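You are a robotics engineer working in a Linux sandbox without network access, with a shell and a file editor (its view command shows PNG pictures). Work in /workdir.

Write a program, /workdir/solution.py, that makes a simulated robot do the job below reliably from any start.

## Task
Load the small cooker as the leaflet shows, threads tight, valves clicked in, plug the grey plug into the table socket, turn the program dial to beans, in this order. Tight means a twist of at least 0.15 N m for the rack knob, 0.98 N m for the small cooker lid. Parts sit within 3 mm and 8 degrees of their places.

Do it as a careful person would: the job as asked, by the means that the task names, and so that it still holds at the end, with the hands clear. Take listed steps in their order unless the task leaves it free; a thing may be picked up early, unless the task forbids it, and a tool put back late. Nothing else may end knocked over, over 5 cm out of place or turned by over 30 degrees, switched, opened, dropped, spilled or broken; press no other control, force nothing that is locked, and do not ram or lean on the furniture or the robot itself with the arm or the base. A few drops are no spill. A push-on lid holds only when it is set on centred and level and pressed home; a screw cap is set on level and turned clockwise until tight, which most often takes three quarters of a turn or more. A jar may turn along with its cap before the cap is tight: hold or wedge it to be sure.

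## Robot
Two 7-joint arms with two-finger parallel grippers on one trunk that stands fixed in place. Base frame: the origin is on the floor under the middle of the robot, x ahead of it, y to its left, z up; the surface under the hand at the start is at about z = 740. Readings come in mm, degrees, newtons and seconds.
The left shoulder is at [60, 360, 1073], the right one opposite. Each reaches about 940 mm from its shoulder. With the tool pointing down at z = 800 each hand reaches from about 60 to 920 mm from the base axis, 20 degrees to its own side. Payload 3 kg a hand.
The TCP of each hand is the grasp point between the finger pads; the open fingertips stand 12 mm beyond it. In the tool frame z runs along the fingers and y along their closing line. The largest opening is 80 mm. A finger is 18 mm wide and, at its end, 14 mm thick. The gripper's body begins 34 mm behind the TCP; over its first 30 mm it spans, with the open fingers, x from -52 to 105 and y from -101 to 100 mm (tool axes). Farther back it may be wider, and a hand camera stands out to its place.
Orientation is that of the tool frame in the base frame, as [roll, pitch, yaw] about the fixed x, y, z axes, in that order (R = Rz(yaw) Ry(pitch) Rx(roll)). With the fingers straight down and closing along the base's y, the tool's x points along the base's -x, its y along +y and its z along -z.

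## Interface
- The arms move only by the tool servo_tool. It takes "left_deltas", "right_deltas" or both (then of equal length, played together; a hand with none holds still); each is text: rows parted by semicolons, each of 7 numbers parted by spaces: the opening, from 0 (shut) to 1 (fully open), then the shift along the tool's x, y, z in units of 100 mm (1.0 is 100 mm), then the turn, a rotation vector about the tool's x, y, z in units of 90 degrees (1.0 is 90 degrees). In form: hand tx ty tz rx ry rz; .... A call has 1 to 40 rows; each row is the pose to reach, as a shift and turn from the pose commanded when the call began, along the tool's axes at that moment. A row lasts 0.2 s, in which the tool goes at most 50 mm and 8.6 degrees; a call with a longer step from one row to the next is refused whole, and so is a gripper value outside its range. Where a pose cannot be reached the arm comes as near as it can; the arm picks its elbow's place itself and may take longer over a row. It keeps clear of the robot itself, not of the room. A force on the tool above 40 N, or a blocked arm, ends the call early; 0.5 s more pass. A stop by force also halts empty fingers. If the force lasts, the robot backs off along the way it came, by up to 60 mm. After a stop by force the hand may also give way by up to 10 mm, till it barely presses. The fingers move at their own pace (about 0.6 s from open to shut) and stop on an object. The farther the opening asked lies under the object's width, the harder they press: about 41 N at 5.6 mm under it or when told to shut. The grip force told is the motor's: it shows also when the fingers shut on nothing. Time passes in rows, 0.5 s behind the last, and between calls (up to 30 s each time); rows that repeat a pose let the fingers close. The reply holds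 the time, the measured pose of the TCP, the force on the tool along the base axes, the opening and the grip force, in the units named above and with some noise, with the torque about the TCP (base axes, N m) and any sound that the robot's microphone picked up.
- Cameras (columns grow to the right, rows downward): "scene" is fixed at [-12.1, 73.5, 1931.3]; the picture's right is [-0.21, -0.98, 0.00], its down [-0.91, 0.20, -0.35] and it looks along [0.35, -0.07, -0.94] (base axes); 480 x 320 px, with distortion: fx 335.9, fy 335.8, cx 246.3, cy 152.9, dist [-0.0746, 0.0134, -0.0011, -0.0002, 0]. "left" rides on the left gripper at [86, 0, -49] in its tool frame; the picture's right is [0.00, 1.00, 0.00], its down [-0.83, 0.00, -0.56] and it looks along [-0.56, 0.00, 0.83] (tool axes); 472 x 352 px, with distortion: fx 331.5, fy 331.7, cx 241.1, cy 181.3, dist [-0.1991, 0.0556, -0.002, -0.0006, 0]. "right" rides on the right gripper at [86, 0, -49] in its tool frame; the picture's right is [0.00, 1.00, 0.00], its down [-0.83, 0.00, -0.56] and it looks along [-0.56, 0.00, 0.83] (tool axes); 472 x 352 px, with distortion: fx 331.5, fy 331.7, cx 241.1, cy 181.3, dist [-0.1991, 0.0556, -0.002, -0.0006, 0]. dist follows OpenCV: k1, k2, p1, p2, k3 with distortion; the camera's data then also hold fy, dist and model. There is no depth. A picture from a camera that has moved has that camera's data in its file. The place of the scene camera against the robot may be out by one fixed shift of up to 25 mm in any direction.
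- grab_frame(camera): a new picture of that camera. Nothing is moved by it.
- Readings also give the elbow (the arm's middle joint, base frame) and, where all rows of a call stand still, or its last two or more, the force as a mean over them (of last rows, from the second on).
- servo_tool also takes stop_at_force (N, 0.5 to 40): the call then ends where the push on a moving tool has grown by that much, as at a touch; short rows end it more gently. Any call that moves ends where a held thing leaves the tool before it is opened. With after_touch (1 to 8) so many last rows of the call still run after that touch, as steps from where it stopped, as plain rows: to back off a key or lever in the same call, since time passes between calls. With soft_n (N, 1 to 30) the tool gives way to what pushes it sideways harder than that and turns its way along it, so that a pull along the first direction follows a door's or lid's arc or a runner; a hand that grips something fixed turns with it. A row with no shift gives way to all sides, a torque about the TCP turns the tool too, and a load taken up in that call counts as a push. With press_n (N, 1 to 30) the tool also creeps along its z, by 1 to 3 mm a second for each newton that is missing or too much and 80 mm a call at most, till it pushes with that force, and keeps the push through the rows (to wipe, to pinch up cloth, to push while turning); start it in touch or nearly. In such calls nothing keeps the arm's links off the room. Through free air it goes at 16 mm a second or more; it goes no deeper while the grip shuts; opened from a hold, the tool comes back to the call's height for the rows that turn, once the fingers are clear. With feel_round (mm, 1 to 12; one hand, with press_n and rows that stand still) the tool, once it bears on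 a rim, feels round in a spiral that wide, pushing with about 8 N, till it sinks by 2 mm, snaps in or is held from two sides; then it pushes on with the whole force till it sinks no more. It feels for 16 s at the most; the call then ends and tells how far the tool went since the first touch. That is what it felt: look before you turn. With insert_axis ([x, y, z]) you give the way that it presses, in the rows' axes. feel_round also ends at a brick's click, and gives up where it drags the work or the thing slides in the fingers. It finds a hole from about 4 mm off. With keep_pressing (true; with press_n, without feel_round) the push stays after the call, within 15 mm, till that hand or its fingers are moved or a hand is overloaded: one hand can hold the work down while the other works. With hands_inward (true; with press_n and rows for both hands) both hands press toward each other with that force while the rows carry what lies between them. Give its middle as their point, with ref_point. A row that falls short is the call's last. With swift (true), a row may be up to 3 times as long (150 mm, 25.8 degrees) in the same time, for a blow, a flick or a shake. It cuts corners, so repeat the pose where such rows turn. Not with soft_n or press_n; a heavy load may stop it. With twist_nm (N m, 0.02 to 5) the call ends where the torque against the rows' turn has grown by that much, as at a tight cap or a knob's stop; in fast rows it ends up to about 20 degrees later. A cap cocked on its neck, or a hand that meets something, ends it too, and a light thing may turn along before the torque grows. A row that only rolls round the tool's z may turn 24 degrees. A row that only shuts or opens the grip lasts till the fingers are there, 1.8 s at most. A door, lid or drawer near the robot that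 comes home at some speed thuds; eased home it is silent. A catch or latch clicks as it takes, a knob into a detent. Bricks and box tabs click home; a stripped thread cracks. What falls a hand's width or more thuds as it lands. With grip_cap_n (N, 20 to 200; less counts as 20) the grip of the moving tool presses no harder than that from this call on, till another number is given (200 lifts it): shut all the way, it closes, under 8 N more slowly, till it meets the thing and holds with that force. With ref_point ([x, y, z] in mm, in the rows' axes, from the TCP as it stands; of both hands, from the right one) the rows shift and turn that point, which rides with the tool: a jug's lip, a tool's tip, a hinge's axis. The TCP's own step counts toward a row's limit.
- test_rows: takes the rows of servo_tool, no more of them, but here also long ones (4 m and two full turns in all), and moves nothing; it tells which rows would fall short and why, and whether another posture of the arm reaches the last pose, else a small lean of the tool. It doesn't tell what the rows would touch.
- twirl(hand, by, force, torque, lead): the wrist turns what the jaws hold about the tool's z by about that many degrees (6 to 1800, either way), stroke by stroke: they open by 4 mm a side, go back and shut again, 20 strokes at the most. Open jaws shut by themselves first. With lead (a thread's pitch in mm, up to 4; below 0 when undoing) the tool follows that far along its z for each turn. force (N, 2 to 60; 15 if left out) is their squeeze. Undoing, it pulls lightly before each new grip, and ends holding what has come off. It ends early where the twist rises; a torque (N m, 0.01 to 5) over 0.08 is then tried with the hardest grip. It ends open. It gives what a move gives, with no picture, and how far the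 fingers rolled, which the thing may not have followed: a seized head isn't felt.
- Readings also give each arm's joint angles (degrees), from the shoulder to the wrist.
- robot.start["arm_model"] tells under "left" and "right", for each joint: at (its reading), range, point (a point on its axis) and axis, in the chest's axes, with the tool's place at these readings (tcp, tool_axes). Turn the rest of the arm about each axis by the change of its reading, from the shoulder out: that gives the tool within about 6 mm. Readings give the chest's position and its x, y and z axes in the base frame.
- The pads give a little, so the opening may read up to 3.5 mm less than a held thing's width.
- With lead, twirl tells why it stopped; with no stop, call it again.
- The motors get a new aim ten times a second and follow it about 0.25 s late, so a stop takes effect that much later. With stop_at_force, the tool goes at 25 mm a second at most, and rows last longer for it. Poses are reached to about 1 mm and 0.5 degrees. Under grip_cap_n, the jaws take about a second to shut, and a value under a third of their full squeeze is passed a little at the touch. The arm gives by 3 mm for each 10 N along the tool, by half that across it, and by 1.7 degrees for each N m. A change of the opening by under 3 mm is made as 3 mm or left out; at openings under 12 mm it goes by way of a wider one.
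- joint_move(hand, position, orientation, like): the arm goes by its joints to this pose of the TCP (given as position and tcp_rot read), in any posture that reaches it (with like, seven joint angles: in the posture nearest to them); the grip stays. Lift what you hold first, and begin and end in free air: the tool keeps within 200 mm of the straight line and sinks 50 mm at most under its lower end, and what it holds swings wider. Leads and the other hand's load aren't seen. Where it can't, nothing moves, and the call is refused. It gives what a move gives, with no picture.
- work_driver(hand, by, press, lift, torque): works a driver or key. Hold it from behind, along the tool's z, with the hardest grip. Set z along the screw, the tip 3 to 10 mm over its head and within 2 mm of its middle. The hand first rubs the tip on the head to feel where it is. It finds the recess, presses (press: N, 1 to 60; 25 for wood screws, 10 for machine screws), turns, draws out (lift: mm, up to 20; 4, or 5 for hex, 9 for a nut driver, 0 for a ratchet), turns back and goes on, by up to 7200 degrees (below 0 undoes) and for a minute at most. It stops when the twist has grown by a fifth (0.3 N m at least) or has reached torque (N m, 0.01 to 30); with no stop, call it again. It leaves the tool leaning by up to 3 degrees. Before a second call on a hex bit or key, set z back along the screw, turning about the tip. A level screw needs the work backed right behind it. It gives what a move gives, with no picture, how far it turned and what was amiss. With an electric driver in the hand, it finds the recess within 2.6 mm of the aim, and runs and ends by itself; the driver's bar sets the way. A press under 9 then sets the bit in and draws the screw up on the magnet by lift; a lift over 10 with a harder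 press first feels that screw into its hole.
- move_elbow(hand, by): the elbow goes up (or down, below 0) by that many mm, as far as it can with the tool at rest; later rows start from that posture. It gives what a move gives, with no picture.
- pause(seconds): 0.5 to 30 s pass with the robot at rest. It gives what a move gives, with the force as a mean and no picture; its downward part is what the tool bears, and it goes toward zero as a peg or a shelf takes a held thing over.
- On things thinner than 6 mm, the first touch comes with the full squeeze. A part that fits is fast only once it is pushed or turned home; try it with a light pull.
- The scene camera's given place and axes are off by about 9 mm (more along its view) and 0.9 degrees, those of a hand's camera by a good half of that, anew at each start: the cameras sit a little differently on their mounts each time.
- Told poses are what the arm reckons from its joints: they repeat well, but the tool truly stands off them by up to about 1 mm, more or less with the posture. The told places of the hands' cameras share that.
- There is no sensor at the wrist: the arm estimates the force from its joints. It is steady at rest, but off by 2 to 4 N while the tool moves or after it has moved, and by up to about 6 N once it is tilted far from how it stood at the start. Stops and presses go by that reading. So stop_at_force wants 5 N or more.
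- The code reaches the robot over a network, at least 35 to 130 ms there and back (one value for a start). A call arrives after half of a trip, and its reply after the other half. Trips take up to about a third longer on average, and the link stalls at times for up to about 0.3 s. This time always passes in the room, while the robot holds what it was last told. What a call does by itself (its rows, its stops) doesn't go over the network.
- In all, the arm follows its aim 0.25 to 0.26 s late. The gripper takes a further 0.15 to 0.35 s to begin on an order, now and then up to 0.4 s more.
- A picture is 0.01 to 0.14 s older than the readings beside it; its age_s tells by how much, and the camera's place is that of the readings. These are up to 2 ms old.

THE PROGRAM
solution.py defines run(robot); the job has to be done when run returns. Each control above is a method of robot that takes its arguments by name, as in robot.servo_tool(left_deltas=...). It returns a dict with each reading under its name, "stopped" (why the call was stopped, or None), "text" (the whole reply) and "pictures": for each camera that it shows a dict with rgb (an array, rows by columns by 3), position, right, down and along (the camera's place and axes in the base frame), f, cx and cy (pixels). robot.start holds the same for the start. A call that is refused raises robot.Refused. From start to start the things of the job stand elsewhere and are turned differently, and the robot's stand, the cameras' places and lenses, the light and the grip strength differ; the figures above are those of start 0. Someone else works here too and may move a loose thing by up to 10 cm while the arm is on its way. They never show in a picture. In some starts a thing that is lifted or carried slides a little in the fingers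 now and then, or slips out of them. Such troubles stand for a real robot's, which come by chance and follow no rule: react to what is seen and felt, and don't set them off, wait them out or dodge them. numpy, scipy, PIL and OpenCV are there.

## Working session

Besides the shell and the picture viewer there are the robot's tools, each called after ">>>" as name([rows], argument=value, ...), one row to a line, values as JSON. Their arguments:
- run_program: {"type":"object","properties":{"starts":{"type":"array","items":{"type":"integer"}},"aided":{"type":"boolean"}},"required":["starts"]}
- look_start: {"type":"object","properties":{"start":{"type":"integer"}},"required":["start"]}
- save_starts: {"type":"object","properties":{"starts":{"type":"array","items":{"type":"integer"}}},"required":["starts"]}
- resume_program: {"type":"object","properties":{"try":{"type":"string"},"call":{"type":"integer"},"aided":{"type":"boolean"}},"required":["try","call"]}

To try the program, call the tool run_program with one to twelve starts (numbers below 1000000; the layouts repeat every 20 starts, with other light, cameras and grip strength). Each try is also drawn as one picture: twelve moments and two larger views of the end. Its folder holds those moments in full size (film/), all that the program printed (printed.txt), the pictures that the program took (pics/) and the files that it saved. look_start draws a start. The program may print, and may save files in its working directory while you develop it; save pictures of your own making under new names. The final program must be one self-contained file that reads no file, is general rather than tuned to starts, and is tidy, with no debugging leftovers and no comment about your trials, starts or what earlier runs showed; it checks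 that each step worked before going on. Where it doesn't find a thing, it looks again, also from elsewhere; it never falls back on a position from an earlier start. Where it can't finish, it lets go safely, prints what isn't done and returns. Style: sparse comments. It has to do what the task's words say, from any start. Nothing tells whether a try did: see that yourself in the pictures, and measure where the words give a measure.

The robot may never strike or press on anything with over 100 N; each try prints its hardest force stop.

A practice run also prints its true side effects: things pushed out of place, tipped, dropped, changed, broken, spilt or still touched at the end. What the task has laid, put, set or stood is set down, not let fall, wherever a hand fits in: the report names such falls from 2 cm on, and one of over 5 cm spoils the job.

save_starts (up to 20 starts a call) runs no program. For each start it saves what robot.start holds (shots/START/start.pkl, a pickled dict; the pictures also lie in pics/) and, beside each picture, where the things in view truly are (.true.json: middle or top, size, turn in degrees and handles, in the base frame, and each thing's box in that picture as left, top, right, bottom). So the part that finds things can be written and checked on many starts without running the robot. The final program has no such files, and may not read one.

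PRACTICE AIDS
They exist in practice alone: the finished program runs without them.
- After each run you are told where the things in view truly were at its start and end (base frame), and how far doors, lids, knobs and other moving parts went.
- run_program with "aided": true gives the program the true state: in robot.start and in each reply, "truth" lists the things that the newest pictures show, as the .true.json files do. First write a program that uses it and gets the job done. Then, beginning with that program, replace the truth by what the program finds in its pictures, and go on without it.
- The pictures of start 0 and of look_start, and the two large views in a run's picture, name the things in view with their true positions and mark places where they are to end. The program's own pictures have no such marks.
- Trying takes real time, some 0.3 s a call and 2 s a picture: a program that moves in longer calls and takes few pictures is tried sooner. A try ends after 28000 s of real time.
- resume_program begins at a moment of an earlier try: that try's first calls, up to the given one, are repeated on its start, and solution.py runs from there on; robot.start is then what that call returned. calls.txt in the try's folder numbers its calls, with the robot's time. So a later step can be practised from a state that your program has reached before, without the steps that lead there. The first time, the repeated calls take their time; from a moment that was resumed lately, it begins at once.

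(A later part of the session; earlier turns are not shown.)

```bash
cd /workdir; cat src/d_plan.py
```

```text
class Grip:
    """A way to hold a part: the tool's pose in the part's frame, the opening before it and the width held, give or
    take play."""

    def __init__(self, tool, opening, width, cost=0.0, play=2.5):
        self.tool, self.opening, self.width, self.cost, self.play = tool, opening, width, cost, play


def upright(height, opening, width, pitches=(0,), yaws=(0,)):
    return [Grip(shift(z=height + max(0, abs(pitch) - 35) * .3) @ pointing(yaw, pitch), opening, width, abs(pitch) / 10)
            for yaw in yaws for pitch in pitches]


def lying(length, opening, width):
    """Grips on a part that lies with its x up, leaning so that they also serve once it stands."""
    return [Grip(shift(9.3, 0, length) @ pointing(yaw, pitch), opening, width, cost)
            for yaw, pitch, cost in [(180, 55, 0), (180, 65, 2), (0, -62, 0), (0, -70, 2)]]


def from_above(length, opening, width, yaws, cost=0.0):
    """Grips on a part that lies with its x up and is to stay so."""
    return [Grip(shift(-7, 0, length) @ turn(y=90) @ turn(z=yaw) @ shift(-4 * np.sign(pitch), 0, 14.5 + abs(pitch) / 18)
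                 @ pointing(0, pitch), opening, width, cost + abs(pitch) / 15)
            for yaw in yaws for pitch in (0, 25, 31, -20, -35, -50)]


def any_way_up(height, radius, opening, width, spin=0):
    """Grips on a part that stands on either end or lies with its x, turned by spin, up; the first two can tip it."""
    ways = [(21 - radius, 23, 0, -57), (21 - radius, 23, 180, 34), (0, height - 5, 0, 0),
            (max(0, 17 - radius), height / 2, 0, -90), (max(0, 17 - radius), height / 2, 180, 90)]
    return [Grip(turn(z=spin) @ end @ shift(x, 0, z) @ pointing(yaw, pitch), opening, width)
            for end in (turn(), shift(z=height) @ turn(x=180)) for x, z, yaw, pitch in ways]


LEANS = (0, 15, -15, 28, -30, -45, -55)
GRIPS = {
    'pot': [Grip(shift(0, 92, 122) @ pointing(yaw), 40, 3.5) for yaw in (0, 180)],
    'rack': upright(105, 50, 11, yaws=range(0, 120, 20)),
    'bean pan': upright(45.5, 55, 25),
    'rice pan': upright(45.5, 55, 25),
    'knob': upright(17, 50, 29),
    'lid': [Grip(LID_HANDLE @ shift(z=3) @ pointing(yaw), 55, 17.5) for yaw in (0, 180)],
    'steam valve': upright(18, 48, 26, LEANS),
    'float valve': lying(22, 32, 12),
    'drip cup': upright(40, 58, 39.5, (0, 20, -20, 30, -30, 40, -40), (90, -90)),
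    'spoon': lying(105, 36, 17),
    'plug': [Grip(shift(-16, 0, 18) @ pointing(yaw, pitch), 48, 26, cost)
             for yaw, pitch, cost in [(180, -35, 0), (0, 25, 3)]],
}
# Grips that only have to move a part across the table.
LOOSE_GRIPS = {
    'rack': upright(103, 50, 11, (0, 25, -25), range(0, 120, 30)),
    'bean pan': upright(45.5, 55, 25, (0, 15, -15, -28)),
    'rice pan': upright(45.5, 55, 25, (0, 15, -15, -28)),
    'knob': upright(17, 50, 29, LEANS),
    'lid': [Grip(LID_HANDLE @ shift(z=3) @ pointing(yaw, pitch), 55, 17.5, abs(pitch) / 10)
            for yaw in (0, 180) for pitch in (0, 20, -20)],
    'steam valve': GRIPS['steam valve'],
    'float valve': from_above(17, 32, 12, (0, 180)) + from_above(12, 42, 22.5, (90, -90), 6)
    + from_above(18, 32, 14, (-15, 15, 165, 195), 4),
    'drip cup': upright(34, 58, 39.5, (0, 25, -25, -45), (90, -90)) + upright(34, 42, 23, (0, 25, -25, -45), (0, 180)),
    'spoon': from_above(92, 36, 17, (0, 180)),
}
TOPPLED_GRIPS = {
    'knob': any_way_up(22, 15.3, 50, 29),
    'steam valve': any_way_up(24, 13.5, 48, 26),
    'float valve': [Grip(HEADSTAND @ shift(5, 0, 16.5) @ pointing(*way), 32, 12) for way in [(180, 30), (0, -30)]],
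    'drip cup': any_way_up(42, 19.8, 42, 23) + any_way_up(42, 11.7, 58, 39.5, 90),
}
LAID_OUT = {'float valve': headed((0, 90, -90, 180), on_side(6.5, 12)), 'spoon': headed((0, -45, 45), on_side(6.7, 85)),
            'drip cup': headed((0, 90)), 'lid': headed((-54, 36, 126, -144))}
ROUND = [turn(z=a) for a in range(0, 360, 15)]
SYMMETRY = {'lid': [turn()], 'plug': [turn()], 'drip cup': [turn(), turn(z=180)], 'spoon': [turn(), turn(z=180)],
            'rack': [turn(), turn(z=120), turn(z=240)]}


def spins(name, T):
    """The poses in which the part looks as it does in T; one that lies keeps its x up."""
    return [T] if lies(T) else [T @ S for S in SYMMETRY.get(name, ROUND)]


def aligned(name, T, like):
    """T turned about the part's own axis, as far as the part's symmetry allows, to be nearest to like."""
    if name in SYMMETRY or lies(T):
        return min(spins(name, T), key=lambda other: norm(rotvec_of(inverse(like) @ other)))
    return T @ turn(z=bearing((inverse(T) @ like)[:3, 0]))


def is_large(name):
    return MODELS[name].size > 60


def hover_of(name):
    return 120 if is_large(name) else 70


class Errand:
    """Where a part may go and how it may be held, with the lift and the twist that the hand needs there."""

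    def __init__(self, name, goals, grips, lift=50, twist=0):
        self.name, self.goals, self.grips, self.lift, self.twist = name, goals, grips, lift, twist


class Plan:
    """The arm and grip for an errand, with the tool's poses where it takes and leaves the part."""

    def __init__(self, cost, arm, grip, take, leave):
        self.cost, self.arm, self.grip, self.take, self.leave = cost, arm, grip, take, leave
        self.path = None

    def paths(self, errand):
        height = max(self.take[2, 3] + 70, self.leave[2, 3] + errand.lift)
        lifted, over = (raised(T, height - T[2, 3]) for T in (self.take, self.leave))
        first = stations([backed(self.take, hover_of(errand.name)), self.take, lifted], 70)
        last = stations([over, self.leave, self.leave @ turn(z=errand.twist)])[1:]
        return [first + between(lifted, over, 130, 30, spin) + last for spin in whole_turns(lifted, over)]


def tool_costs(world, arm, name, poses, gap, way):
    """What it costs to bring the tool to each of the poses from way(pose)."""
    cost = np.maximum(0, [-arm.sign * T[1, 3] for T in poses]) / 40
    for points, scale in [(finger_points(gap), 5), (HAND, 5 if is_large(name) else 3)]:
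        room = np.minimum(world.room_at(poses, points, [name], floor=15),
                          world.room_at([way(T, 30) for T in poses], points, [name]))
        cost += (np.maximum(0, 14 - room) / scale) ** 2 + 1000 * (room < 1)
    cost += 25 * (room < 5) * (way is backed) + 1000 * (World().room_at(poses, hand_points(gap)) < -1)
    free = np.flatnonzero(cost < 1000)
    if len(free):
        cost[free] += arm.chain.best_postures(np.array([[way(poses[i], 70), poses[i]] for i in free]), world)[1]
    return cost


def make_plan(world, arms, errand, shunned=()):
    """The cheapest way to run the errand, or None; it keeps away from the grips of plans that went wrong."""
    name, plans = errand.name, []
    for arm, grip in itertools.product(arms, errand.grips):
        takes, leaves = ([T @ grip.tool for T in poses] for poses in (spins(name, world[name]), errand.goals))
        cost = tool_costs(world, arm, name, takes, grip.opening, backed)
        failed = [bad.take for bad in shunned if bad.arm is arm and norm((bad.take - takes[0])[:3, 3]) < 200]
        cost += [sum(8 + 17 * (apart(bad, T) < 45) for bad in failed) for T in takes]
        if cost.min() < 1000:
            cost = cost[:, None] + tool_costs(world, arm, name, leaves, grip.width + 10, raised) + grip.cost
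            cost += np.array([[abs(heading_change(A, B)) for B in leaves] for A in takes]) / 90
            for i, j in zip(*np.unravel_index(np.argsort(cost, None)[:4], cost.shape)):
                plans.append(Plan(cost[i, j], arm, grip, takes[i], leaves[j]))
    plans = sorted((plan for plan in plans if plan.cost < 1000), key=lambda plan: plan.cost)
    rated = []
    for arm in arms:
        own = [plan for plan in plans if plan.arm is arm][:10]
        options = [(plan, path) for plan in own for path in plan.paths(errand)]
        if options:
            strains = arm.chain.best_postures(padded([path for _, path in options]), world)[1]
            rated += [(plan.cost + strain + len(path) / 8, plan, path)
                      for (plan, path), strain in zip(options, strains)]
    cost, plan, path = min(rated, key=lambda option: option[0], default=(1000, None, None))
    if cost < 1000:
        plan.cost, plan.path = cost, path
        return plan


def makeshift_grips(world, arms, name):
    """The easiest of many grips from above, for a part that lies awkwardly and only has to come free."""
    T, rated = world[name], []
    for yaw in range(0, 360, 15):
        frame = shift(*middle_of(name, T)[:2]) @ turn(z=yaw + bearing(T[:3, 2 * lies(T)]))
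        x, y, z = carry(inverse(frame) @ T, MODELS[name].points).T
        for along in np.linspace(x.min() + 3, x.max() - 3, 5):
            held, near = (np.abs(x - along) < reach for reach in (7, 12))
            width = np.ptp(y[held])
            if np.ptp(y[near]) - 1 < width < 45:
                height = max(foot_of(name, T)[2] + 14.5, z[held].max() - 14)
                over = frame @ shift(along, y[held].min() + width / 2, height)
                tools = [over @ shift(-pitch / 8, 0, abs(pitch) / 18) @ pointing(0, pitch)
                         for pitch in (0, 15, 30, -20, -35, -50)]
                costs = np.min([tool_costs(world, arm, name, tools, width + 12, backed) for arm in arms], 0)
                grip = Grip(inverse(T) @ tools[costs.argmin()], width + 12, width,
                            abs(along) / 4 + width / 5, width * .6)
                rated.append((costs.min() + grip.cost, grip))
    return [grip for cost, grip in sorted(rated, key=lambda pair: pair[0])[:8] if cost < 1000]


def free_spots(world, outline, name, rest=None):
    """Poses for the part on open stretches of the table that are easy to reach, the best first."""
    cooker, size = place_of(world['cooker']), MODELS[name].size
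    places = table_grid(30).reshape(-1, 3)
    off_cord = (places[:, 0] < cooker[0] - size) | (places[:, 1] > cooker[1] + 200)
    places = places[(inland(outline, places) > size + 30) & off_cord]
    room = world.room(places[:, None] + np.outer((10, 60, 120, 180), UP), [name], floor=1000, far=250) - size
    reach = np.hypot(places[:, 0] - 60, np.abs(places[:, 1]) - 360)
    merit = np.minimum(room, 110) - norm(places - place_of(world[name])) / 12 - np.abs(reach - 480) / 4 \
        - np.maximum(0, np.abs(places[:, 1]) - 400) / 3
    spots = distinct([(m, shift(*place)) for m, place, r in zip(merit, places, room) if r > 25], 6, 80)
    rests = headed(range(0, 360, 45), rest) if rest is not None else LAID_OUT.get(name, [np.eye(4)])
    return [spot @ T for _, spot in spots for T in rests]


def way_out(world, arm):
    """Rows that lift the load, first sliding it aside if something hangs over it on the table."""
    start, points = arm.pose, arm.points()
    ways = [[start, raised(start, 60)], [start, backed(start, 60)]]
    for distance, heading in itertools.product((10, 20, 35, 50), range(0, 360, 30)):
        aside = shift(*carry(turn(z=heading), vec(distance, 0, 2))) @ start
        ways.append([aside, raised(aside, 60)])
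    begun = min(2, world.room_at([start], points, floor=1000)[0] - 2.5)
    stand = World(leaflet=world['leaflet'])  # its place is known less well, so it gets a wider berth

    def worth(way):
        slide, rise = (world.room_at(between(A, B, 8, 8), points, floor=1000).min() for A, B in zip([start] + way, way))
        rise = min(rise, stand.room_at(between(*way, 8, 8), points, floor=1000).min() - 16)
        return min(rise, 9) - norm(place_of(way[0]) - place_of(start)) / 8 - 100 * (slide < begun)

    first, second = max(ways, key=worth) if on_table(arm.load, arm.load_pose) and worth(ways[0]) < 9 else ways[0]
    return between(start, first, 8, 8) + [first] + between(first, second, 15, 8) + [second]
```

```bash
cd /workdir; cat src/b_arm.py
```

```text
class Chain:
    """The kinematics of one arm, for many postures at once."""

    def __init__(self, model, chest, chest_axes):
        axes = np.array(chest_axes, float).T
        self.zero = np.array(model['at'], float)
        self.low, self.high = np.array(model['range'], float).T
        self.points = np.array(model['point']) @ axes.T + chest
        self.axes = unit(np.array(model['axis']) @ axes.T)
        self.cross = np.array([np.cross(np.eye(3), a) for a in self.axes])
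        self.tcp = axes @ model['tcp'] + chest
        self.tool = Rotation.from_matrix(axes @ np.array(model['tool_axes']).T).as_matrix()

    def forward(self, q):
        angles = np.radians(q - self.zero)[..., None, None]
        R, t = np.tile(np.eye(3), (len(q), 1, 1)), np.zeros((len(q), 3))
        points, axes = [], []
        for i, K in enumerate(self.cross):
            points.append(R @ self.points[i] + t)
            axes.append(R @ self.axes[i])
            R = R @ (np.eye(3) + np.sin(angles[:, i]) * K + (1 - np.cos(angles[:, i])) * (K @ K))
            t = points[-1] - R @ self.points[i]
        return R @ self.tcp + t, R @ self.tool, np.stack(points, 1), np.stack(axes, 1)

    def solve(self, goals, q, rounds):
        q = np.maximum(q, self.low + (0, 0, 0, 30, 0, 0, 0))  # start with the elbow bent the right way
        for _ in range(rounds):
            place, R, points, axes = self.forward(q)
            off = Rotation.from_matrix(goals[..., :3, :3] @ R.transpose(0, 2, 1)).as_rotvec()
            error = np.hstack([goals[..., :3, 3] - place, 300 * off])
            miss = norm(error)
            if miss.max() < 1:
                break
            J = np.concatenate([np.cross(axes, place[:, None] - points), 300 * axes], 2).transpose(0, 2, 1)
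            error *= np.minimum(1, 150 / (miss + 1e-9))[:, None]
            free = np.ones_like(q)
            for _ in range(2):
                Jf = J * free[:, None]
                pull = np.linalg.solve(Jf @ Jf.transpose(0, 2, 1) + 300 * np.eye(6), error[..., None])
                step = np.degrees((Jf * pull).sum(1))
                free *= ~((q <= self.low) & (step < 0) | (q >= self.high) & (step > 0))
            q = np.clip(q + step, self.low, self.high)
        return q, miss

    def seeds(self, goals):
        """A few postures to start from for each goal, elbow up."""
        heading = bearing(goals[:, :3, 3] - self.points[0]) * np.sign(self.axes[0, 2])
        middle = (self.low[6] + self.high[6]) / 2
        kinds = [(0, 0, 0, 110, 0, 70, middle + roll) for roll in (-110, 0, 110)]
        kinds += [(-35 * side, 25, 30 * side, 110, -70 * side * flip, 90, middle + roll)
                  for side in (-1, 1) for flip in (-1, 1) for roll in (-80, 80)]
        kinds += [(55 * side, -20, -75 * side, 150, -50 * side, 50, middle + roll)
                  for side in (-1, 1) for roll in (-80, 80)]
        q = np.tile(np.array(kinds, float), (len(goals), 1, 1))
        q[..., 0] += heading[:, None]
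        return q

    def strain(self, q, world):
        """How awkward the postures are: near a joint's end, stretched out, or with a link near a thing."""
        margin = np.minimum(q - self.low, self.high - q)
        _, _, points, axes = self.forward(q)
        elbow, wrist = points[:, 3], points[:, 5]
        links = [wrist + axes[:, 5] * s for s in (-60, 0, 60)] + [wrist + (elbow - wrist) * f for f in (.3, .6, 1)]
        room = world.room(np.stack(links, 1), far=130) - 70
        return (((20 / (margin + .5)) ** 2).clip(0, 200).sum(1) + 1000 * (margin[:, 3] < 3)
                + (np.maximum(0, 65 - margin[:, [0, 2]]) ** 2).sum(1) / 200 + (np.maximum(0, 50 - q[:, 3]) / 8) ** 2
                + (np.maximum(0, 40 - room) / 10) ** 3 + np.maximum(0, 1200 - elbow[:, 2]) / 100)

    def track(self, q, paths, world):
        """The worst strain met when each posture follows its own row of poses."""
        worst = np.zeros(len(q))
        for i in range(paths.shape[-3]):
            q, miss = self.solve(paths[..., i, :, :], q, 7)
            worst = np.maximum(worst, self.strain(q, world) + 1000 * (miss > 3))
        return worst

    def best_postures(self, paths, world, hints=None):
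        """For each row of poses, the best posture to begin it in and the strain of following it."""
        seeds = self.seeds(paths[:, 0])
        if hints is not None:
            seeds = np.hstack([seeds, hints[:, None]])
        paths = np.repeat(paths, seeds.shape[1], 0)
        q, miss = self.solve(paths[:, 0], seeds.reshape(-1, 7), 22)
        strain, found = np.full(len(q), 1e4), miss < 3
        if found.any():
            strain[found] = self.track(q[found], paths[found], world)
        strain = strain.reshape(seeds.shape[:2])
        return q.reshape(seeds.shape)[np.arange(len(seeds)), strain.argmin(1)], strain.min(1)


def stations(poses, step=130, angle=30):
    return [poses[0]] + [T for A, B in zip(poses, poses[1:]) for T in between(A, B, step, angle)]


def padded(paths):
    longest = max(map(len, paths))
    return np.array([path + path[-1:] * (longest - len(path)) for path in paths])


def whole_turns(A, B):
    """The whole turns about the upright that a wrist might add on its way from A to B."""
    return [spin for spin in (0, -1, 1) if abs(heading_change(A, B) + 360 * spin) < 310]


def upright_at(place, T):
    """The tool's pose at place that points straight down and keeps the heading of T."""
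    return shift(*place) @ pointing(bearing(T[:3, 1]) - 90)


def raised(T, height):
    return shift(z=height) @ T


def backed(T, distance):
    return T @ shift(z=-distance)


def clicked(reply):
    heard = [line for line in reply['text'].split('\n') if line.startswith('heard')]
    return any(word in line for line in heard for word in ('snap', 'click'))


class Link:
    """The robot and its latest readings."""

    def __init__(self, robot):
        self.robot, self.readings, self.clicks = robot, dict(robot.start), 0

    def call(self, control, **arguments):
        try:
            reply = getattr(self.robot, control)(**arguments)
        except self.robot.Refused as refusal:
            raise Failed('%s was refused: %s' % (control, refusal))
        self.readings.update(reply)
        self.clicks += clicked(reply)
        return reply


class Arm:
    def __init__(self, link, side, world):
        self.link, self.side, self.world = link, side, world
        self.sign = 1 if side == 'left' else -1
        start = link.readings
        self.chain = Chain(start['arm_model'][side], vec(*start['chest position']), start['chest axes'])
        self.opening = 80
        self.partner = self.load = self.in_hand = self.width = self.trail = None

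    def reading(self, name):
        return np.array(self.link.readings['%s_%s' % (self.side, name)], float)

    @property
    def pose(self):
        T = shift(*self.reading('position'))
        T[:3, :3] = Rotation.from_euler('xyz', self.reading('tcp_rot'), degrees=True).as_matrix()
        return T

    @property
    def gap(self):
        return float(self.reading('finger_gap'))

    @property
    def load_pose(self):
        return self.pose @ self.in_hand

    @property
    def holding(self):
        return self.load is not None and self.opening == 0 and self.gap > 1.5

    def grip_changed(self):
        """The lid's handle pries the fingers apart as it is twisted; no other load should."""
        change = self.gap - (self.width or self.gap)
        return change < -2 or change > 3 and self.load != 'lid'

    def rows(self, poses, unwrap=False):
        """With unwrap, turns go on past 180 degrees instead of changing sign."""
        rows, last = [], np.zeros(3)
        for T in inverse(self.pose) @ np.array(poses):
            turned = rotvec_of(T)
            last = min([turned, turned - 360 * unit(turned) * unwrap], key=lambda other: norm(other - last))
            rows.append([np.clip(self.opening / 80, 0, 1), *place_of(T) / 100, *last / 90])
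        return {self.side + '_deltas': ';'.join(' '.join('%.5f' % v for v in row) for row in rows)}

    def play(self, poses, **options):
        while True:
            rows, poses = poses[:40], poses[40:]
            reply = self.link.call('servo_tool', **self.rows(rows), **options)
            if self.load and self.opening == 0 and ('left the tool' in reply['text'] or self.grip_changed()):
                self.width = self.gap
                raise Failed('the %s slipped in the hand' % self.load)
            if reply['stopped'] or not poses or self.off(rows[-1]) > 20:
                return reply
            poses = between(self.pose, poses[0], 45, 8) + poses[1:]

    def line(self, goal, step=30, angle=7, **options):
        return self.play(between(self.pose, goal, step, angle) + [goal], **options)

    def off(self, goal):
        return apart(self.pose, goal)

    def go(self, goal, step=30):
        reply = self.line(goal, step)
        if not reply['stopped'] and self.off(goal) > 2:
            reply = self.line(goal, step)
        if reply['stopped'] or self.off(goal) > 5:
            raise Failed('the %s hand did not get there (%s)' % (self.side, reply['stopped'] or 'out of reach'))

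    def touch(self, way, force=7):
        """Moves by way, the last of it slowly, till it meets something; tells whether it did."""
        start, goal = self.pose, shift(*way) @ self.pose
        near = shift(*unit(way) * max(0, norm(way) - 15)) @ start
        return bool(self.play(between(start, near, 5, 5) + between(near, goal, 2, 5), stop_at_force=force)['stopped'])

    def jaws(self, opening, **options):
        self.opening = opening
        return self.play([self.pose] * 3, **options)

    def feel(self, way, force, width):
        """Feels round for the opening ahead and presses into it."""
        self.play([self.pose] * 5, press_n=force, feel_round=width, insert_axis=(way @ self.pose[:3, :3]).tolist())

    def press(self, way, force, rows=8):
        self.play([self.pose] * rows, press_n=force, insert_axis=(way @ self.pose[:3, :3]).tolist())

    def short_of(self, goal, way):
        return (place_of(goal) - place_of(self.pose)) @ way

    def points(self):
        points = hand_points(max(self.gap, self.opening))
        return np.vstack([points, carry(self.in_hand, part_points(self.load))]) if self.load else points

    def routes(self, goal):
        """The ways to goal that keep clear of the things, lowest first: up, across and down."""
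        ends, points = (self.pose, goal), self.points()
        rooms = np.minimum(self.world.room_at(ends, points, floor=15), 12) - 3
        lowest = min(T[2, 3] for T in ends)
        if norm((ends[0] - goal)[:2, 3]) > 150:
            lowest = max(lowest, *(CRUISE + T[2, 3] - carry(T, points)[:, 2].min() for T in ends))
        for height, spin in itertools.product(np.arange(lowest, max(lowest + 1, 1300), 40), whole_turns(*ends)):
            A, B = (raised(T, max(0, height - T[2, 3])) for T in ends)
            rows = between(ends[0], A, 45, 8) + between(A, B, 45, 8, spin) + between(B, goal, 45, 8)
            fine = np.array(stations([ends[0]] + rows, 23, 8))
            needed = [room + np.maximum(0, norm((fine - T)[:, :2, 3]) - 10) / 3 for room, T in zip(rooms, ends)]
            if (self.world.room_at(fine, points, floor=15) >= np.minimum(np.min(needed, 0), 25)).all():
                yield rows

    def reaches(self, poses):
        """Whether the robot reckons that the arm can follow the poses from its present posture."""
        poses = [poses[i] for i in np.unique(np.linspace(0, len(poses) - 1, 40).round().astype(int))]
        try:
            return 'fall short' not in self.link.call('test_rows', **self.rows(poses, True))['text']
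        except Failed:
            return False

    def follow(self, goal, onward, limit=1000):
        """Takes the easiest route to goal that leaves the arm able to go on; tells whether there was one."""
        routes = list(itertools.islice(self.routes(goal), 6))
        if not routes:
            return False
        paths = padded([rows[1::2] + onward for rows in routes])
        strain = self.chain.track(np.tile(self.reading('joint angles'), (len(paths), 1)), paths, self.world)
        for i in np.argsort(strain + [.1 * len(rows) for rows in routes])[:4]:
            if strain[i] < limit and self.reaches(routes[i] + onward):
                reply = self.play(routes[i] + [goal])
                if reply['stopped']:
                    raise Failed('the %s hand was stopped on its way (%s)' % (self.side, reply['stopped']))
                if 2 < self.off(goal) < 20:
                    self.line(goal)
                return self.off(goal) < 5
        return False

    def travel(self, goal, then=()):
        """Goes to goal through free air, in a posture that can go on to the poses then; tells whether it could."""
        onward = stations([goal, *then])
        best = 1000 if self.load else self.chain.best_postures(np.array([onward]), self.world)[1][0]
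        for _ in range(3):
            if self.follow(goal, onward, min(best + 12, 1000)):
                return True
            if not self.ease():
                break
        if self.load not in ('pot', 'bean pan', 'rice pan') and self.rise():
            for high in self.high_poses(goal):
                if self.refold(stations([high, raised(goal, high[2, 3] - goal[2, 3]), goal]), onward) \
                        and self.follow(goal, onward):
                    return True
        return self.follow(goal, onward, 2000)

    def strains(self, ends):
        """The strain after a short, straight move to each of the poses; it is high where a thing is in the way."""
        start, points = self.pose, self.points()
        needed = min(self.world.room_at([start], points, floor=15)[0], 12) - 3
        rooms = np.array([self.world.room_at(between(start, T, 18, 8), points, floor=15).min() for T in ends])
        q, miss = self.chain.solve(np.array(ends), np.tile(self.reading('joint angles'), (len(ends), 1)), 12)
        return self.chain.strain(q, self.world) + 1000 * (miss > 3) + 10 * np.maximum(0, needed - rooms)

    def ease(self):
        """Makes a short move that takes the arm out of an awkward posture; tells whether there was such a move."""
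        start = self.pose
        righted = between(start, upright_at(place_of(start), start), 45, 25)[0]
        ends = [shift(*unit(vec(*way)) * 60) @ T for T in (start, righted)
                for way in itertools.product((0, -1, 1), (0, -1, 1), (0, 1))]
        strains = self.strains(ends)
        for i in np.argsort(strains)[:5]:
            if strains[i] < strains[0] - 3 and self.reaches(between(start, ends[i], 18, 8)):
                return not self.line(ends[i], 18)['stopped']
        return False

    def high_poses(self, T):
        x, y, z = place_of(T)
        inward = vec(500, y / 2 + 120 * self.sign, 1190)
        return [put_at(T, vec(np.clip(x, 380, 520), y, max(z, 1190))), put_at(T, inward), upright_at(inward, T)]

    def rise(self):
        return self.pose[2, 3] > 1185 and self.pose[0, 3] < 530 \
            or any(self.follow(high, [high], 2000) for high in self.high_poses(self.pose))

    def refold(self, path, onward):
        """Goes by the joints to the start of the path, in the posture that suits it and the way onward best."""
        last = self.chain.best_postures(np.array([onward]), self.world)[0]
        for T in path[::-1]:
            last = self.chain.solve(T, last, 8)[0]
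        like, strain = self.chain.best_postures(np.array([path + onward[1:]]), self.world, last)
        if strain[0] >= 1000:
            return False
        try:
            reply = self.link.call(
                'joint_move', hand=self.side, position=place_of(path[0]).tolist(), like=like[0].tolist(),
                orientation=Rotation.from_matrix(path[0][:3, :3]).as_euler('xyz', degrees=True).tolist())
        except Failed:
            return False
        if reply['stopped']:
            raise Failed('the %s hand was stopped on its way (%s)' % (self.side, reply['stopped']))
        return True

    def bring(self, goal, then=()):
        if not self.travel(goal, then):
            raise Failed('the %s hand found no way there' % self.side)

    def park(self):
        if self.pose[1, 3] * self.sign < 540 or self.pose[2, 3] < 1100:
            self.bring(shift(400, 600 * self.sign, 1150) @ pointing(35 * self.sign))
```

```bash
cd /workdir; cat src/e_job.py
```

```text
# Where the parts belong on the cooker or, for the valves, on the lid.
SEATS = {'pot': shift(z=60), 'rack': shift(z=63) @ turn(z=34), 'bean pan': shift(z=79), 'rice pan': shift(z=121),
         'knob': shift(z=163), 'lid': shift(z=186) @ turn(z=-90),
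         'steam valve': STEAM_PIN @ shift(z=-11.8), 'float valve': FLOAT_SEAT @ shift(z=-10.5),
         'drip cup': CUP_HOLDER @ shift(z=-20), 'spoon': SPOON_HOLDER @ shift(z=-45)}
STACK = ('pot', 'rack', 'bean pan', 'rice pan', 'knob')
BEANS = 90


class Handler:
    """Picks parts up, carries them and sets them down."""

    def __init__(self, robot):
        self.link, self.world = Link(robot), World(robot=np.eye(4))
        self.arms = [Arm(self.link, side, self.world) for side in ('left', 'right')]
        self.arms[0].partner, self.arms[1].partner = self.arms[::-1]
        self.sight = Sight(self.link, self.arms, self.world)
        self.done, self.shunned, self.last_seen = [], [], {}

    def loose(self):
        return [name for name in GRIPS if name not in self.done]

    def easiest(self, arm, name, poses, gap):
        costs = tool_costs(self.world, arm, name, poses, gap, raised) + [arm.off(T) / 100 for T in poses]
        return poses[np.argmin(costs)]

    def fetch(self, errand):
        """Picks the part up with a grip that serves for the errand; returns the plan."""
        name = errand.name
        for _ in range(12):
            if name not in self.world:
                self.sight.search(name, self.last_seen.get(name))
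            task = self.righting(name) if self.toppled(name) else errand
            plan = make_plan(self.world, self.arms, task, self.shunned)
            if (plan is None or plan.cost > 32) and self.make_room(task, plan):
                continue
            if plan is None or task is not errand:
                self.move_aside(name, plan or self.plucking(name))
                self.world.pop(name, None)
            elif self.take(name, plan):
                return plan
        raise Failed('the %s could not be picked up' % name)

    def toppled(self, name):
        return name in SIDES and lean_of(self.world[name]) > (135 if name == 'float valve' else 45)

    def rest(self, name):
        """The pose in which the part rests, brought to the origin."""
        return shift(*-foot_of(name, self.world[name])) @ self.world[name]

    def righting(self, name):
        """The errand that tips a toppled part a quarter turn nearer to standing."""
        rest = np.eye(4) if lies(self.world[name]) else SIDES[name][0]
        return Errand(name, free_spots(self.world, self.sight.outline, name, rest), TOPPLED_GRIPS[name])

    def plucking(self, name):
        """The plan that takes a part in whatever way it can be had and puts it on an open spot as it is."""
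        plan = None
        if name in LOOSE_GRIPS:
            spots = free_spots(self.world, self.sight.outline, name, self.rest(name))
            grips = LOOSE_GRIPS[name] + makeshift_grips(self.world, self.arms, name)
            plan = make_plan(self.world, self.arms, Errand(name, spots, grips), self.shunned)
        if plan is None:
            raise Failed('there is no way to take the %s' % name)
        return plan

    def approach(self, plan):
        plan.arm.partner.park()
        plan.arm.opening = plan.grip.opening
        if plan.arm.travel(plan.path[0], plan.path[1:]):
            return True
        self.shunned.append(plan)
        return False

    def take(self, name, plan):
        """Grips and lifts the part; tells whether that worked."""
        arm, grip = plan.arm, plan.grip
        expected = plan.take @ inverse(grip.tool)
        self.last_seen[name] = place = middle_of(name, expected)
        if not self.approach(plan):
            return False
        if on_table(name, expected) and not self.sight.follow_up([self.sight.look(arm)], name):
            self.sight.search(name, place)
            if apart(aligned(name, self.world[name], expected), expected) > 12 or not self.approach(plan):
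                return False
        take = aligned(name, self.world[name], expected) @ grip.tool
        room = self.world.room_at([take], hand_points(grip.opening), [name], floor=15)[0]
        if apart(take, plan.take) > 30 or room < 0:
            return False
        arm.line(backed(take, 32))
        near = backed(take, 5)
        arm.play(between(arm.pose, near, 5, 7) + between(near, take, 1, 7) + [take], stop_at_force=9)
        if arm.off(take) < 5:
            arm.jaws(0, grip_cap_n=25 if name == 'drip cup' else 200)
        if abs(arm.gap - grip.width) > grip.play:
            arm.jaws(grip.opening)
            arm.line(backed(take, 70), 20)
            self.shunned.append(plan)
            self.sight.review(place, self.loose())
            return False
        missed = inverse(arm.pose) @ take
        arm.in_hand = shift(missed[0, 3], 0, missed[2, 3]) @ turn(y=rotvec_of(missed)[1]) @ inverse(grip.tool)
        arm.load, arm.width = name, arm.gap
        del self.world[name]
        arm.trail = [arm.pose] + way_out(self.world, arm)
        if arm.play(arm.trail[1:])['stopped']:
            raise Failed('the %s could not be lifted' % name)
        return True

    def let_go(self, arm, wider=14, upward=False):
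        name, resting = arm.load, arm.load_pose
        arm.jaws(arm.gap + wider)
        arm.load, self.world[name] = None, resting
        self.last_seen[name] = middle_of(name, resting)
        ends = [way(arm.pose, hover_of(name)) for way in (backed, raised)]
        arm.line(ends[1 if upward else np.argmin(arm.strains(ends) + (0, 2))], 25)

    def set_down(self, arm, trail):
        """Follows the trail down till the load rests, and lets go of it."""
        name, rows = arm.load, stations(trail + [raised(trail[-1], -2)], 4, 4)
        aloft = sum(T[2, 3] > trail[-1][2, 3] + 12 for T in rows)
        arm.bring(trail[0], trail[-1:])
        if not aloft or not arm.play(rows[:aloft], stop_at_force=20)['stopped']:
            arm.play(rows[aloft:], stop_at_force=7)
        arm.line(raised(arm.pose, 1.5))
        self.let_go(arm)
        self.world[name] = trail[-1] @ arm.in_hand
        self.sight.follow_up([self.sight.look(arm)], name)

    def move_aside(self, name, plan):
        if self.take(name, plan):
            self.set_down(plan.arm, [raised(plan.leave, 35), plan.leave])

    def make_room(self, errand, direct):
        """Moves the part to a spot from which it is easier to take; tells whether there was a way."""
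        name, world = errand.name, self.world
        if name not in LOOSE_GRIPS:
            return False
        tries, rest, grips = 0, None, LOOSE_GRIPS[name]
        if self.toppled(name):
            rest, grips = self.rest(name), TOPPLED_GRIPS[name]
        for spot in free_spots(world, self.sight.outline, name, rest):
            later = make_plan(World(world, **{name: spot}), self.arms, errand)
            if later and later.cost < 28:
                plan = make_plan(world, self.arms, Errand(name, spins(name, spot), grips), self.shunned)
                if plan and plan.cost < (direct.cost - 10 if direct else 60):
                    self.move_aside(name, plan)
                    return True
                tries += 1
                if tries == 3:
                    break
        return False

    def recover(self):
        """Empties the hands after a failure, putting a load back where it was taken from."""
        for arm in self.arms:
            if arm.load and arm.opening == 0:
                arm.width = 0
                arm.jaws(0)
            if arm.holding:
                name = arm.load
                self.set_down(arm, arm.trail[::-1])
                if name in SIDES:
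                    self.world.pop(name, None)
            elif arm.load:
                self.last_seen[arm.load], arm.load = middle_of(arm.load, arm.load_pose), None
                arm.jaws(60)
                arm.line(raised(arm.pose, 60))


class Job(Handler):
    def seat(self, name):
        return self.world['lid' if 'valve' in name else 'cooker'] @ SEATS[name]

    def over(self, name, below):
        return put_at(self.seat(name), vec(*self.world[below][:2, 3], self.seat(name)[2, 3]))

    def bring(self, name, goal, entry, way=DOWN, twist=0):
        """Fetches the part and holds it entry mm short of goal; returns the arm and the tool's pose at the goal."""
        plan = self.fetch(Errand(name, spins(name, goal), GRIPS[name], entry + 25, twist))
        arm = plan.arm
        home = plan.leave @ inverse(arm.in_hand @ plan.grip.tool)
        if not arm.travel(shift(*-way * (entry + 25)) @ home, [home, home @ turn(z=twist)]):
            self.shunned.append(plan)
            raise Failed('there is no way to carry the %s' % name)
        arm.go(shift(*-way * entry) @ home)
        return arm, home

    def insert(self, arm, home, slack, width, force=8, way=DOWN):
        """Moves the load till it bears within slack of home, feeling round where it lands on an edge."""
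        entry = arm.pose
        for _ in range(3):
            arm.touch(way * (arm.short_of(home, way) + 8), force)
            if arm.short_of(home, way) >= slack:
                arm.feel(way, 10, width)
            if -5.5 < arm.short_of(home, way) < slack:
                return
            if norm(rotvec_of(inverse(entry) @ arm.pose)) > 6:
                break
        arm.line(shift(*way * arm.short_of(entry, way)) @ arm.pose, 10)
        raise Failed('the %s does not go in' % arm.load)

    def confirm(self, arm, name, goal, tolerance=7):
        """Checks by eye that the part is at goal. One that cannot be made out counts as there if it is nowhere else."""
        self.world[name], target = goal, middle_of(name, goal)

        def there():
            return norm(middle_of(name, self.world[name]) - target) < tolerance

        pictures = []
        if name in STACK:
            seen = self.sight.gauge(arm, name)
        else:
            pictures.append(self.sight.look(arm))
            seen = self.sight.refit(pictures, name, goal, AFLOAT)
        if seen and there():
            return
        pictures += self.sight.inspect(target, 200 + MODELS[name].size, slants=(5, 25), arm=arm)
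        if not self.sight.refit(pictures, name, goal, AFLOAT):
            try:
                self.sight.search(name, target)
            except Failed:
                self.world[name] = goal
        if not there():
            raise Failed('the %s is not in its place' % name)

    def check_cooker(self):
        """Looks at the cooker from both sides and follows it, with what is in it, if it has moved."""
        before, pictures = self.world['cooker'], []
        for holder in (CUP_HOLDER, SPOON_HOLDER):
            target = place_of(before @ holder)
            outward = bearing(target - place_of(before))
            pictures += self.sight.inspect(target * .5 + place_of(before @ shift(z=240)) * .5, 300, 1,
                                           outward + 180 + vec(-25, 0, 25), (20, 30))
        riders = {name: inverse(before) @ self.world[name] for name in ['cooker', 'dial', *self.done]
                  if name in self.world and name != 'plug'}
        if not self.sight.refit(pictures, 'cooker', before):
            top = 'lid' if 'lid' in riders else 'cooker'
            rate, found = locate(pictures, top, self.world.without(*riders), self.sight.outline,
                                 place_of(before), SEATS['lid'][2, 3] * (top == 'lid'))
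            if rate > .3:
                self.world.update({name: found @ inverse(riders[top]) @ T for name, T in riders.items()})
                self.sight.refit(pictures, 'cooker', self.world['cooker'])
        self.world.update({name: self.world['cooker'] @ T for name, T in riders.items()})
        return pictures

    def landed(self, name):
        """Finds a lost part on the table or on the cooker; tells whether it is in its place, where no hand fits."""
        seat = self.seat(name)
        try:
            self.sight.search(name, self.last_seen.get(name))
        except Failed:
            if not self.sight.search_cooker(name, seat, (234,) if 'lid' in self.done else (147, 175, 200)):
                raise
        if name not in ('pot', 'bean pan', 'rice pan') or apart(aligned(name, self.world[name], seat), seat) > 16:
            return False
        self.confirm(self.nearest_arm(), name, put_at(seat, vec(*self.world[name][:2, 3], seat[2, 3])))
        return True

    def nearest_arm(self):
        return min(self.arms, key=lambda arm: norm(place_of(arm.pose) - place_of(self.seat('knob'))))

    def load_pot(self):
        """The fingers do not fit between pot and cooker, so it sinks the last bit alone."""
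        arm, home = self.bring('pot', raised(self.seat('pot'), 17), 121)
        self.insert(arm, home, 8, 6, 10)
        arm.line(raised(arm.pose, 1.5))
        self.let_go(arm, 30)
        self.confirm(arm, 'pot', self.seat('pot'))
        self.centre_pot(arm)

    def centre_pot(self, arm):
        """Pushes the pot to the middle of the cooker by its rim, if it stands aside."""
        middle = aim = place_of(self.seat('pot'))
        for pushes in range(4):
            off = (place_of(self.world['pot']) - middle) * vec(1, 1, 0)
            if norm(off) < 1.4:
                return
            aim = aim - off * .5 * (pushes > 0)
            arm.opening = 30
            ends = [shift(*(aim + unit(off) * 85 + UP * 146)) @ pointing(bearing(off) + side) for side in both(90)]
            end = self.easiest(arm, 'pot', ends, 30)
            start = shift(*unit(off) * 11) @ end
            if not arm.travel(raised(start, 35), [start]):
                return
            arm.play(stations([arm.pose, start], 10) + between(start, end, 2, 5) + [end] * 2)
            arm.line(end)
            arm.play([start, raised(start, 20), raised(start, 45)])
            self.move_stack(-off, ('pot',))
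            if not self.sight.gauge(arm, 'pot'):
                return

    def move_stack(self, way, more=()):
        for name in STACK[1:] + more:
            if name in self.world and norm(place_of(self.world[name])[:2] - place_of(self.world['cooker'])[:2]) < 20:
                self.world[name] = shift(*way) @ self.world[name]

    def middle(self):
        return (place_of(self.world['pot']) + place_of(self.world['cooker'])) / 2 * vec(1, 1, 0)

    def load_rack(self):
        goal = put_at(self.seat('rack'), self.middle() + UP * self.seat('rack')[2, 3])
        arm, home = self.bring('rack', goal, 150)
        self.insert(arm, home, 6, 3)
        self.let_go(arm, 30)
        self.confirm(arm, 'rack', goal, 6)

    def load_pan(self, name, below):
        """The hand reaches no deeper than the upper pan's place; the lower pan slides down the post from there."""
        arm, home = self.bring(name, raised(self.over('rice pan', below), 2), 84)
        self.insert(arm, home, 6, 5)
        self.let_go(arm, 25)
        self.confirm(arm, name, self.over(name, below))

    def screw_knob(self):
        goal = self.over('knob', 'rice pan')
        arm, home = self.bring('knob', goal, 18)
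        self.insert(arm, home, 8, 3, 6)
        start = arm.pose[2, 3]
        for turns in range(1, 12):
            reply = self.link.call('twirl', hand=arm.side, by=360, force=20, torque=.25, lead=1)
            arm.opening, tight = arm.gap, 'twist' in (reply['stopped'] or '')
            if tight:
                break
            arm.line(upright_at(self.middle() + UP * max(start - turns, home[2, 3]), arm.pose), 2)
        if not tight or turns < 5:
            self.unscrew_knob(arm)
            raise Failed('the knob does not screw down')
        self.let_go(arm)
        self.confirm(arm, 'knob', goal)

    def unscrew_knob(self, arm):
        for _ in range(4):
            self.link.call('twirl', hand=arm.side, by=-1800, force=20, lead=-1)
            if arm.gap < arm.width + 4:
                arm.opening = 0
                return
        self.let_go(arm)

    def centre_stack(self):
        """Loading may have shifted the pot in the cooker and the rack in the pot."""
        arm = self.nearest_arm()
        if not self.sight.gauge(arm, 'knob'):
            return
        self.centre_pot(arm)
        self.centre_rack(arm)
        pot, knob, cooker = (self.world[name][:2, 3] for name in ('pot', 'knob', 'cooker'))
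        if max(norm(pot - cooker), norm(knob - cooker), norm(knob - pot)) > 2.8:
            raise Failed('the pot and the rack are not in the middle')

    def centre_rack(self, arm):
        """Lifts the rack a little by its knob and sets it in the middle, if it stands aside."""
        tools = [S @ GRIPS['knob'][0].tool for S in ROUND]
        grip = self.easiest(arm, 'knob', [self.seat('knob') @ tool for tool in tools], 45)
        aim = self.middle()
        for moves in range(4):
            knob = place_of(self.world['knob']) * vec(1, 1, 0)
            off = knob - self.middle()
            grip, arm.opening = put_at(grip, knob + UP * grip[2, 3]), 45
            if norm(off) < 1.5 or not arm.travel(raised(grip, 40), [grip]):
                return
            aim = aim - off * .5 * (moves > 0)
            arm.go(raised(grip, 15))
            arm.line(grip, 4, stop_at_force=9)
            arm.jaws(0, grip_cap_n=30)
            moved = shift(*(aim - knob)) @ grip
            arm.play(stations([grip, *[raised(grip, 11)] * 2, *[raised(moved, 11)] * 2, moved], 2) + [moved] * 2)
            arm.jaws(45, grip_cap_n=200)
            arm.line(raised(moved, 50), 15)
            self.move_stack(-off)
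            if not self.sight.gauge(arm, 'knob'):
                return

    def lock_lid(self):
        arm, home = self.bring('lid', self.seat('lid') @ turn(z=36), 22, twist=66)
        arm.touch(DOWN * 30, 14)
        if not -5.5 < arm.short_of(home, DOWN) < 11:
            arm.touch(UP * 25, 17)
            raise Failed('the lid does not go on')
        axis, begun, twists = shift(*place_of(self.world['cooker'])), arm.pose, []

        def swivel(angle, **options):
            """Turns the lid clockwise and yields to the side, so that the cooker is not dragged along."""
            relief, start = arm.reading('contact_force') * vec(.11, .11, 0), arm.pose
            rows = [shift(*relief * f) @ about(axis, turn(z=-angle * f), start)
                    for f in np.linspace(0, 1, int(abs(angle)) // 3 + 2)[1:]]
            arm.play(rows + rows[-1:] * 3, **options)
            return -heading_change(begun, arm.pose)

        for stroke in (9, 12, 12, 7, 5, 5, 4, 3, 3, 3, 3):
            turned = swivel(stroke, press_n=26)
            twists.append(arm.reading('moment')[2])
            if np.mean(twists[-2:]) > 1.33:
                break
        if turned < 38 or np.mean(sorted(twists)[-2:]) < 1.15:
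            for _ in range(4):
                swivel(-turned / 4)
            for _ in range(6):
                swivel(-4)
                if not arm.touch(UP * 25, 17):
                    break
                arm.line(raised(arm.pose, begun[2, 3] - arm.pose[2, 3]), 5)
            raise Failed('the lid does not lock')
        self.let_go(arm, 30)
        self.confirm(arm, 'lid', self.seat('lid'))
        self.sight.refit(self.check_cooker(), 'lid', self.world['lid'], SETTLED)

    def try_sideways(self, arm):
        """A valve that has slid up in the fingers only seems to be in its hole; one that is in resists a push."""
        start = raised(arm.pose, 1)
        arm.line(start)
        held = arm.line(start @ shift(y=5), .8, stop_at_force=5)['stopped']
        arm.line(start if held else raised(start, 15))
        if not held:
            raise Failed('the %s does not go in' % arm.load)

    def fit_valve(self, name, entry):
        goal, clicks = self.seat(name), self.link.clicks
        arm, home = self.bring(name, raised(goal, 4), entry)
        self.insert(arm, home, 3, 4, 6)
        if name == 'steam valve':
            arm.press(DOWN, 22, 5)
        elif self.link.clicks == clicks:
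            self.try_sideways(arm)
        self.let_go(arm, 13, upward=True)
        self.confirm(arm, name, goal, 10)
        tops = [put_at(goal, place_of(self.world[name])) @ S @ shift(0, 7, 36) @ pointing() for S in ROUND]
        top = self.easiest(arm, name, tops, 0)
        for force in (22, 30):
            if self.link.clicks > clicks:
                return
            arm.opening = 0
            arm.bring(raised(top, 30), [top])
            arm.go(raised(top, 10))
            arm.touch(DOWN * 16, 6)
            arm.press(DOWN, force, 5)
            arm.line(raised(arm.pose, 70), 25)
            self.confirm(arm, name, goal)
        if self.link.clicks == clicks:
            raise Failed('the %s does not click in' % name)

    def stow_cup(self):
        goal = self.seat('drip cup')
        arm, home = self.bring('drip cup', goal, 28)
        self.insert(arm, home, 8, 4, 6)
        self.let_go(arm)
        self.confirm(arm, 'drip cup', goal, 5)

    def stow_spoon(self):
        """Dragged over the holder the spoon would turn in the fingers, so the slot is sought by single touches."""
        goal = self.seat('spoon')
        arm, home = self.bring('spoon', goal, 53)
        for aside in (0, 2.2, -2.2, 4.4, -4.4, 6.6, -6.6):
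            arm.go(raised(shift(*goal[:3, 0] * aside) @ home, 53))
            if not arm.touch(DOWN * 18, 6):
                arm.touch(DOWN * 43, 8)
            if -5.5 < arm.short_of(home, DOWN) < 10:
                self.let_go(arm)
                return self.stand_spoon(arm, goal)
            arm.line(raised(arm.pose, 53 - arm.short_of(home, DOWN)), 10)
        raise Failed('the spoon does not go in')

    def stand_spoon(self, arm, goal):
        """The slot is so wide that the spoon may lean in it; a slow push with one finger stands it up."""
        astride = self.easiest(arm, 'spoon', [backed(goal @ shift(z=162) @ pointing(yaw, pitch), 4)
                                              for yaw in both(90) for pitch in (-60, -45, -30, 30, 45, 60)], 70)
        for push in (13.5, 14.5, 12.5, 15.5, 13.5, 0):
            if not self.sight.sight_spoon(arm, goal):
                return self.confirm(arm, 'spoon', goal, 5)
            lean, arm.opening = rotvec_of(inverse(goal) @ self.world['spoon'])[1], 44
            if abs(lean) < 1.1:
                return
            if not push or not arm.travel(raised(astride, 45), [astride]):
                break
            end = shift(*goal[:3, 0] * -np.sign(lean) * push) @ astride
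            arm.line(astride, 5, stop_at_force=9)
            arm.play(between(astride, end, .6, 5) + [end] * 3 + between(end, astride, 3, 5))
            arm.line(raised(astride, 60), 15)
        print('The spoon leans a little in its holder.')

    def plug_in(self):
        if 'socket' not in self.world:
            self.sight.search('socket')
        socket = self.world['socket']
        yaws = bearing(socket[:3, 0]) + vec(-30, 0, 30)
        pictures = self.sight.inspect(place_of(socket @ shift(z=45)), 220, 2, yaws, (48, 58))
        if not self.sight.follow_up(pictures, 'socket'):
            raise Failed('the socket was not found')
        goal, way = self.world['socket'] @ shift(-3, 0, 34.8), self.world['socket'][:3, 0]
        clicks = self.link.clicks
        arm, home = self.bring('plug', goal, 26, way)
        self.insert(arm, home, 15, 3, 7, way)
        for force in (28, 30, 30):
            if self.link.clicks == clicks:
                arm.press(way, force)
        if self.link.clicks == clicks:
            arm.line(shift(*-way * 30) @ arm.pose, 10)
            raise Failed('the plug does not go home')
        self.let_go(arm, 18)
        self.confirm(arm, 'plug', goal)

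    def set_dial(self):
        pivot = self.world['cooker'] @ DIAL

        def tool(roll, back=0):
            return pivot @ turn(x=roll) @ shift(-20 - back) @ pointing(180, -75)

        onward = [tool(-48), tool(0), tool(45)]
        for arm in sorted(self.arms, key=lambda arm: arm.chain.best_postures(np.array([onward]), self.world)[1][0]):
            arm.partner.park()
            arm.opening = 55
            if arm.travel(tool(0, 50), onward):
                break
        else:
            raise Failed('the dial is out of reach')
        for _ in range(6):
            angle = self.sight.dial_angle(self.sight.look(arm))
            if angle > BEANS - 3.5:
                return
            roll = (angle + 55) % 90 - 55
            arm.opening = 55 if round((angle - roll) / 90) % 2 else 36
            arm.go(tool(roll, 26))
            arm.line(tool(roll), 5, stop_at_force=8)
            arm.jaws(0, grip_cap_n=20)
            roll = min(45, roll + BEANS + 4 - angle)
            arm.line(tool(roll), 5, 5)
            arm.jaws(arm.gap + 20)
            arm.line(tool(roll, 26), 10)
            arm.go(tool(0, 50))
        raise Failed('the dial does not reach beans')

    def steps(self):
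        return {
            'pot': self.load_pot,
            'rack': self.load_rack,
            'bean pan': lambda: self.load_pan('bean pan', 'rack'),
            'rice pan': lambda: self.load_pan('rice pan', 'bean pan'),
            'knob': self.screw_knob,
            'centring': self.centre_stack,
            'lid': self.lock_lid,
            'steam valve': lambda: self.fit_valve('steam valve', 14),
            'float valve': lambda: self.fit_valve('float valve', 12),
            'drip cup': self.stow_cup,
            'spoon': self.stow_spoon,
            'plug': self.plug_in,
            'dial': self.set_dial,
        }

    def attempt(self, name, step):
        for tries in range(1, 6):
            try:
                if tries > 1 and self.sight.outline is not None:
                    self.recover()
                    self.check_cooker()
                    if name in SEATS and name not in self.world and self.landed(name):
                        return
                return step()
            except Failed as failure:
                if tries == 5:
                    raise
                print('Trying again, as %s.' % failure)

    def withdraw(self, arm):
        """Sets down whatever the hand still holds and takes the hand away."""
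        if arm.holding:
            arm.touch(DOWN * (arm.pose[2, 3] - TABLE))
            self.let_go(arm)
        arm.travel(raised(arm.pose, max(0, 1100 - arm.pose[2, 3])))

    def run(self):
        steps = self.steps()
        try:
            self.attempt('survey', self.sight.survey)
            for name, step in steps.items():
                self.attempt(name, step)
                self.done.append(name)
                self.shunned.clear()
        except Failed as failure:
            undone = [name for name in steps if name not in self.done]
            print('Stopped, as %s. Not done: %s.' % (failure, ', '.join(undone)))
        for tidy_up in [self.recover] + [lambda arm=arm: self.withdraw(arm) for arm in self.arms]:
            try:
                tidy_up()
            except Failed as failure:
                print('While clearing the hands:', failure)


def run(robot):
    Job(robot).run()
```

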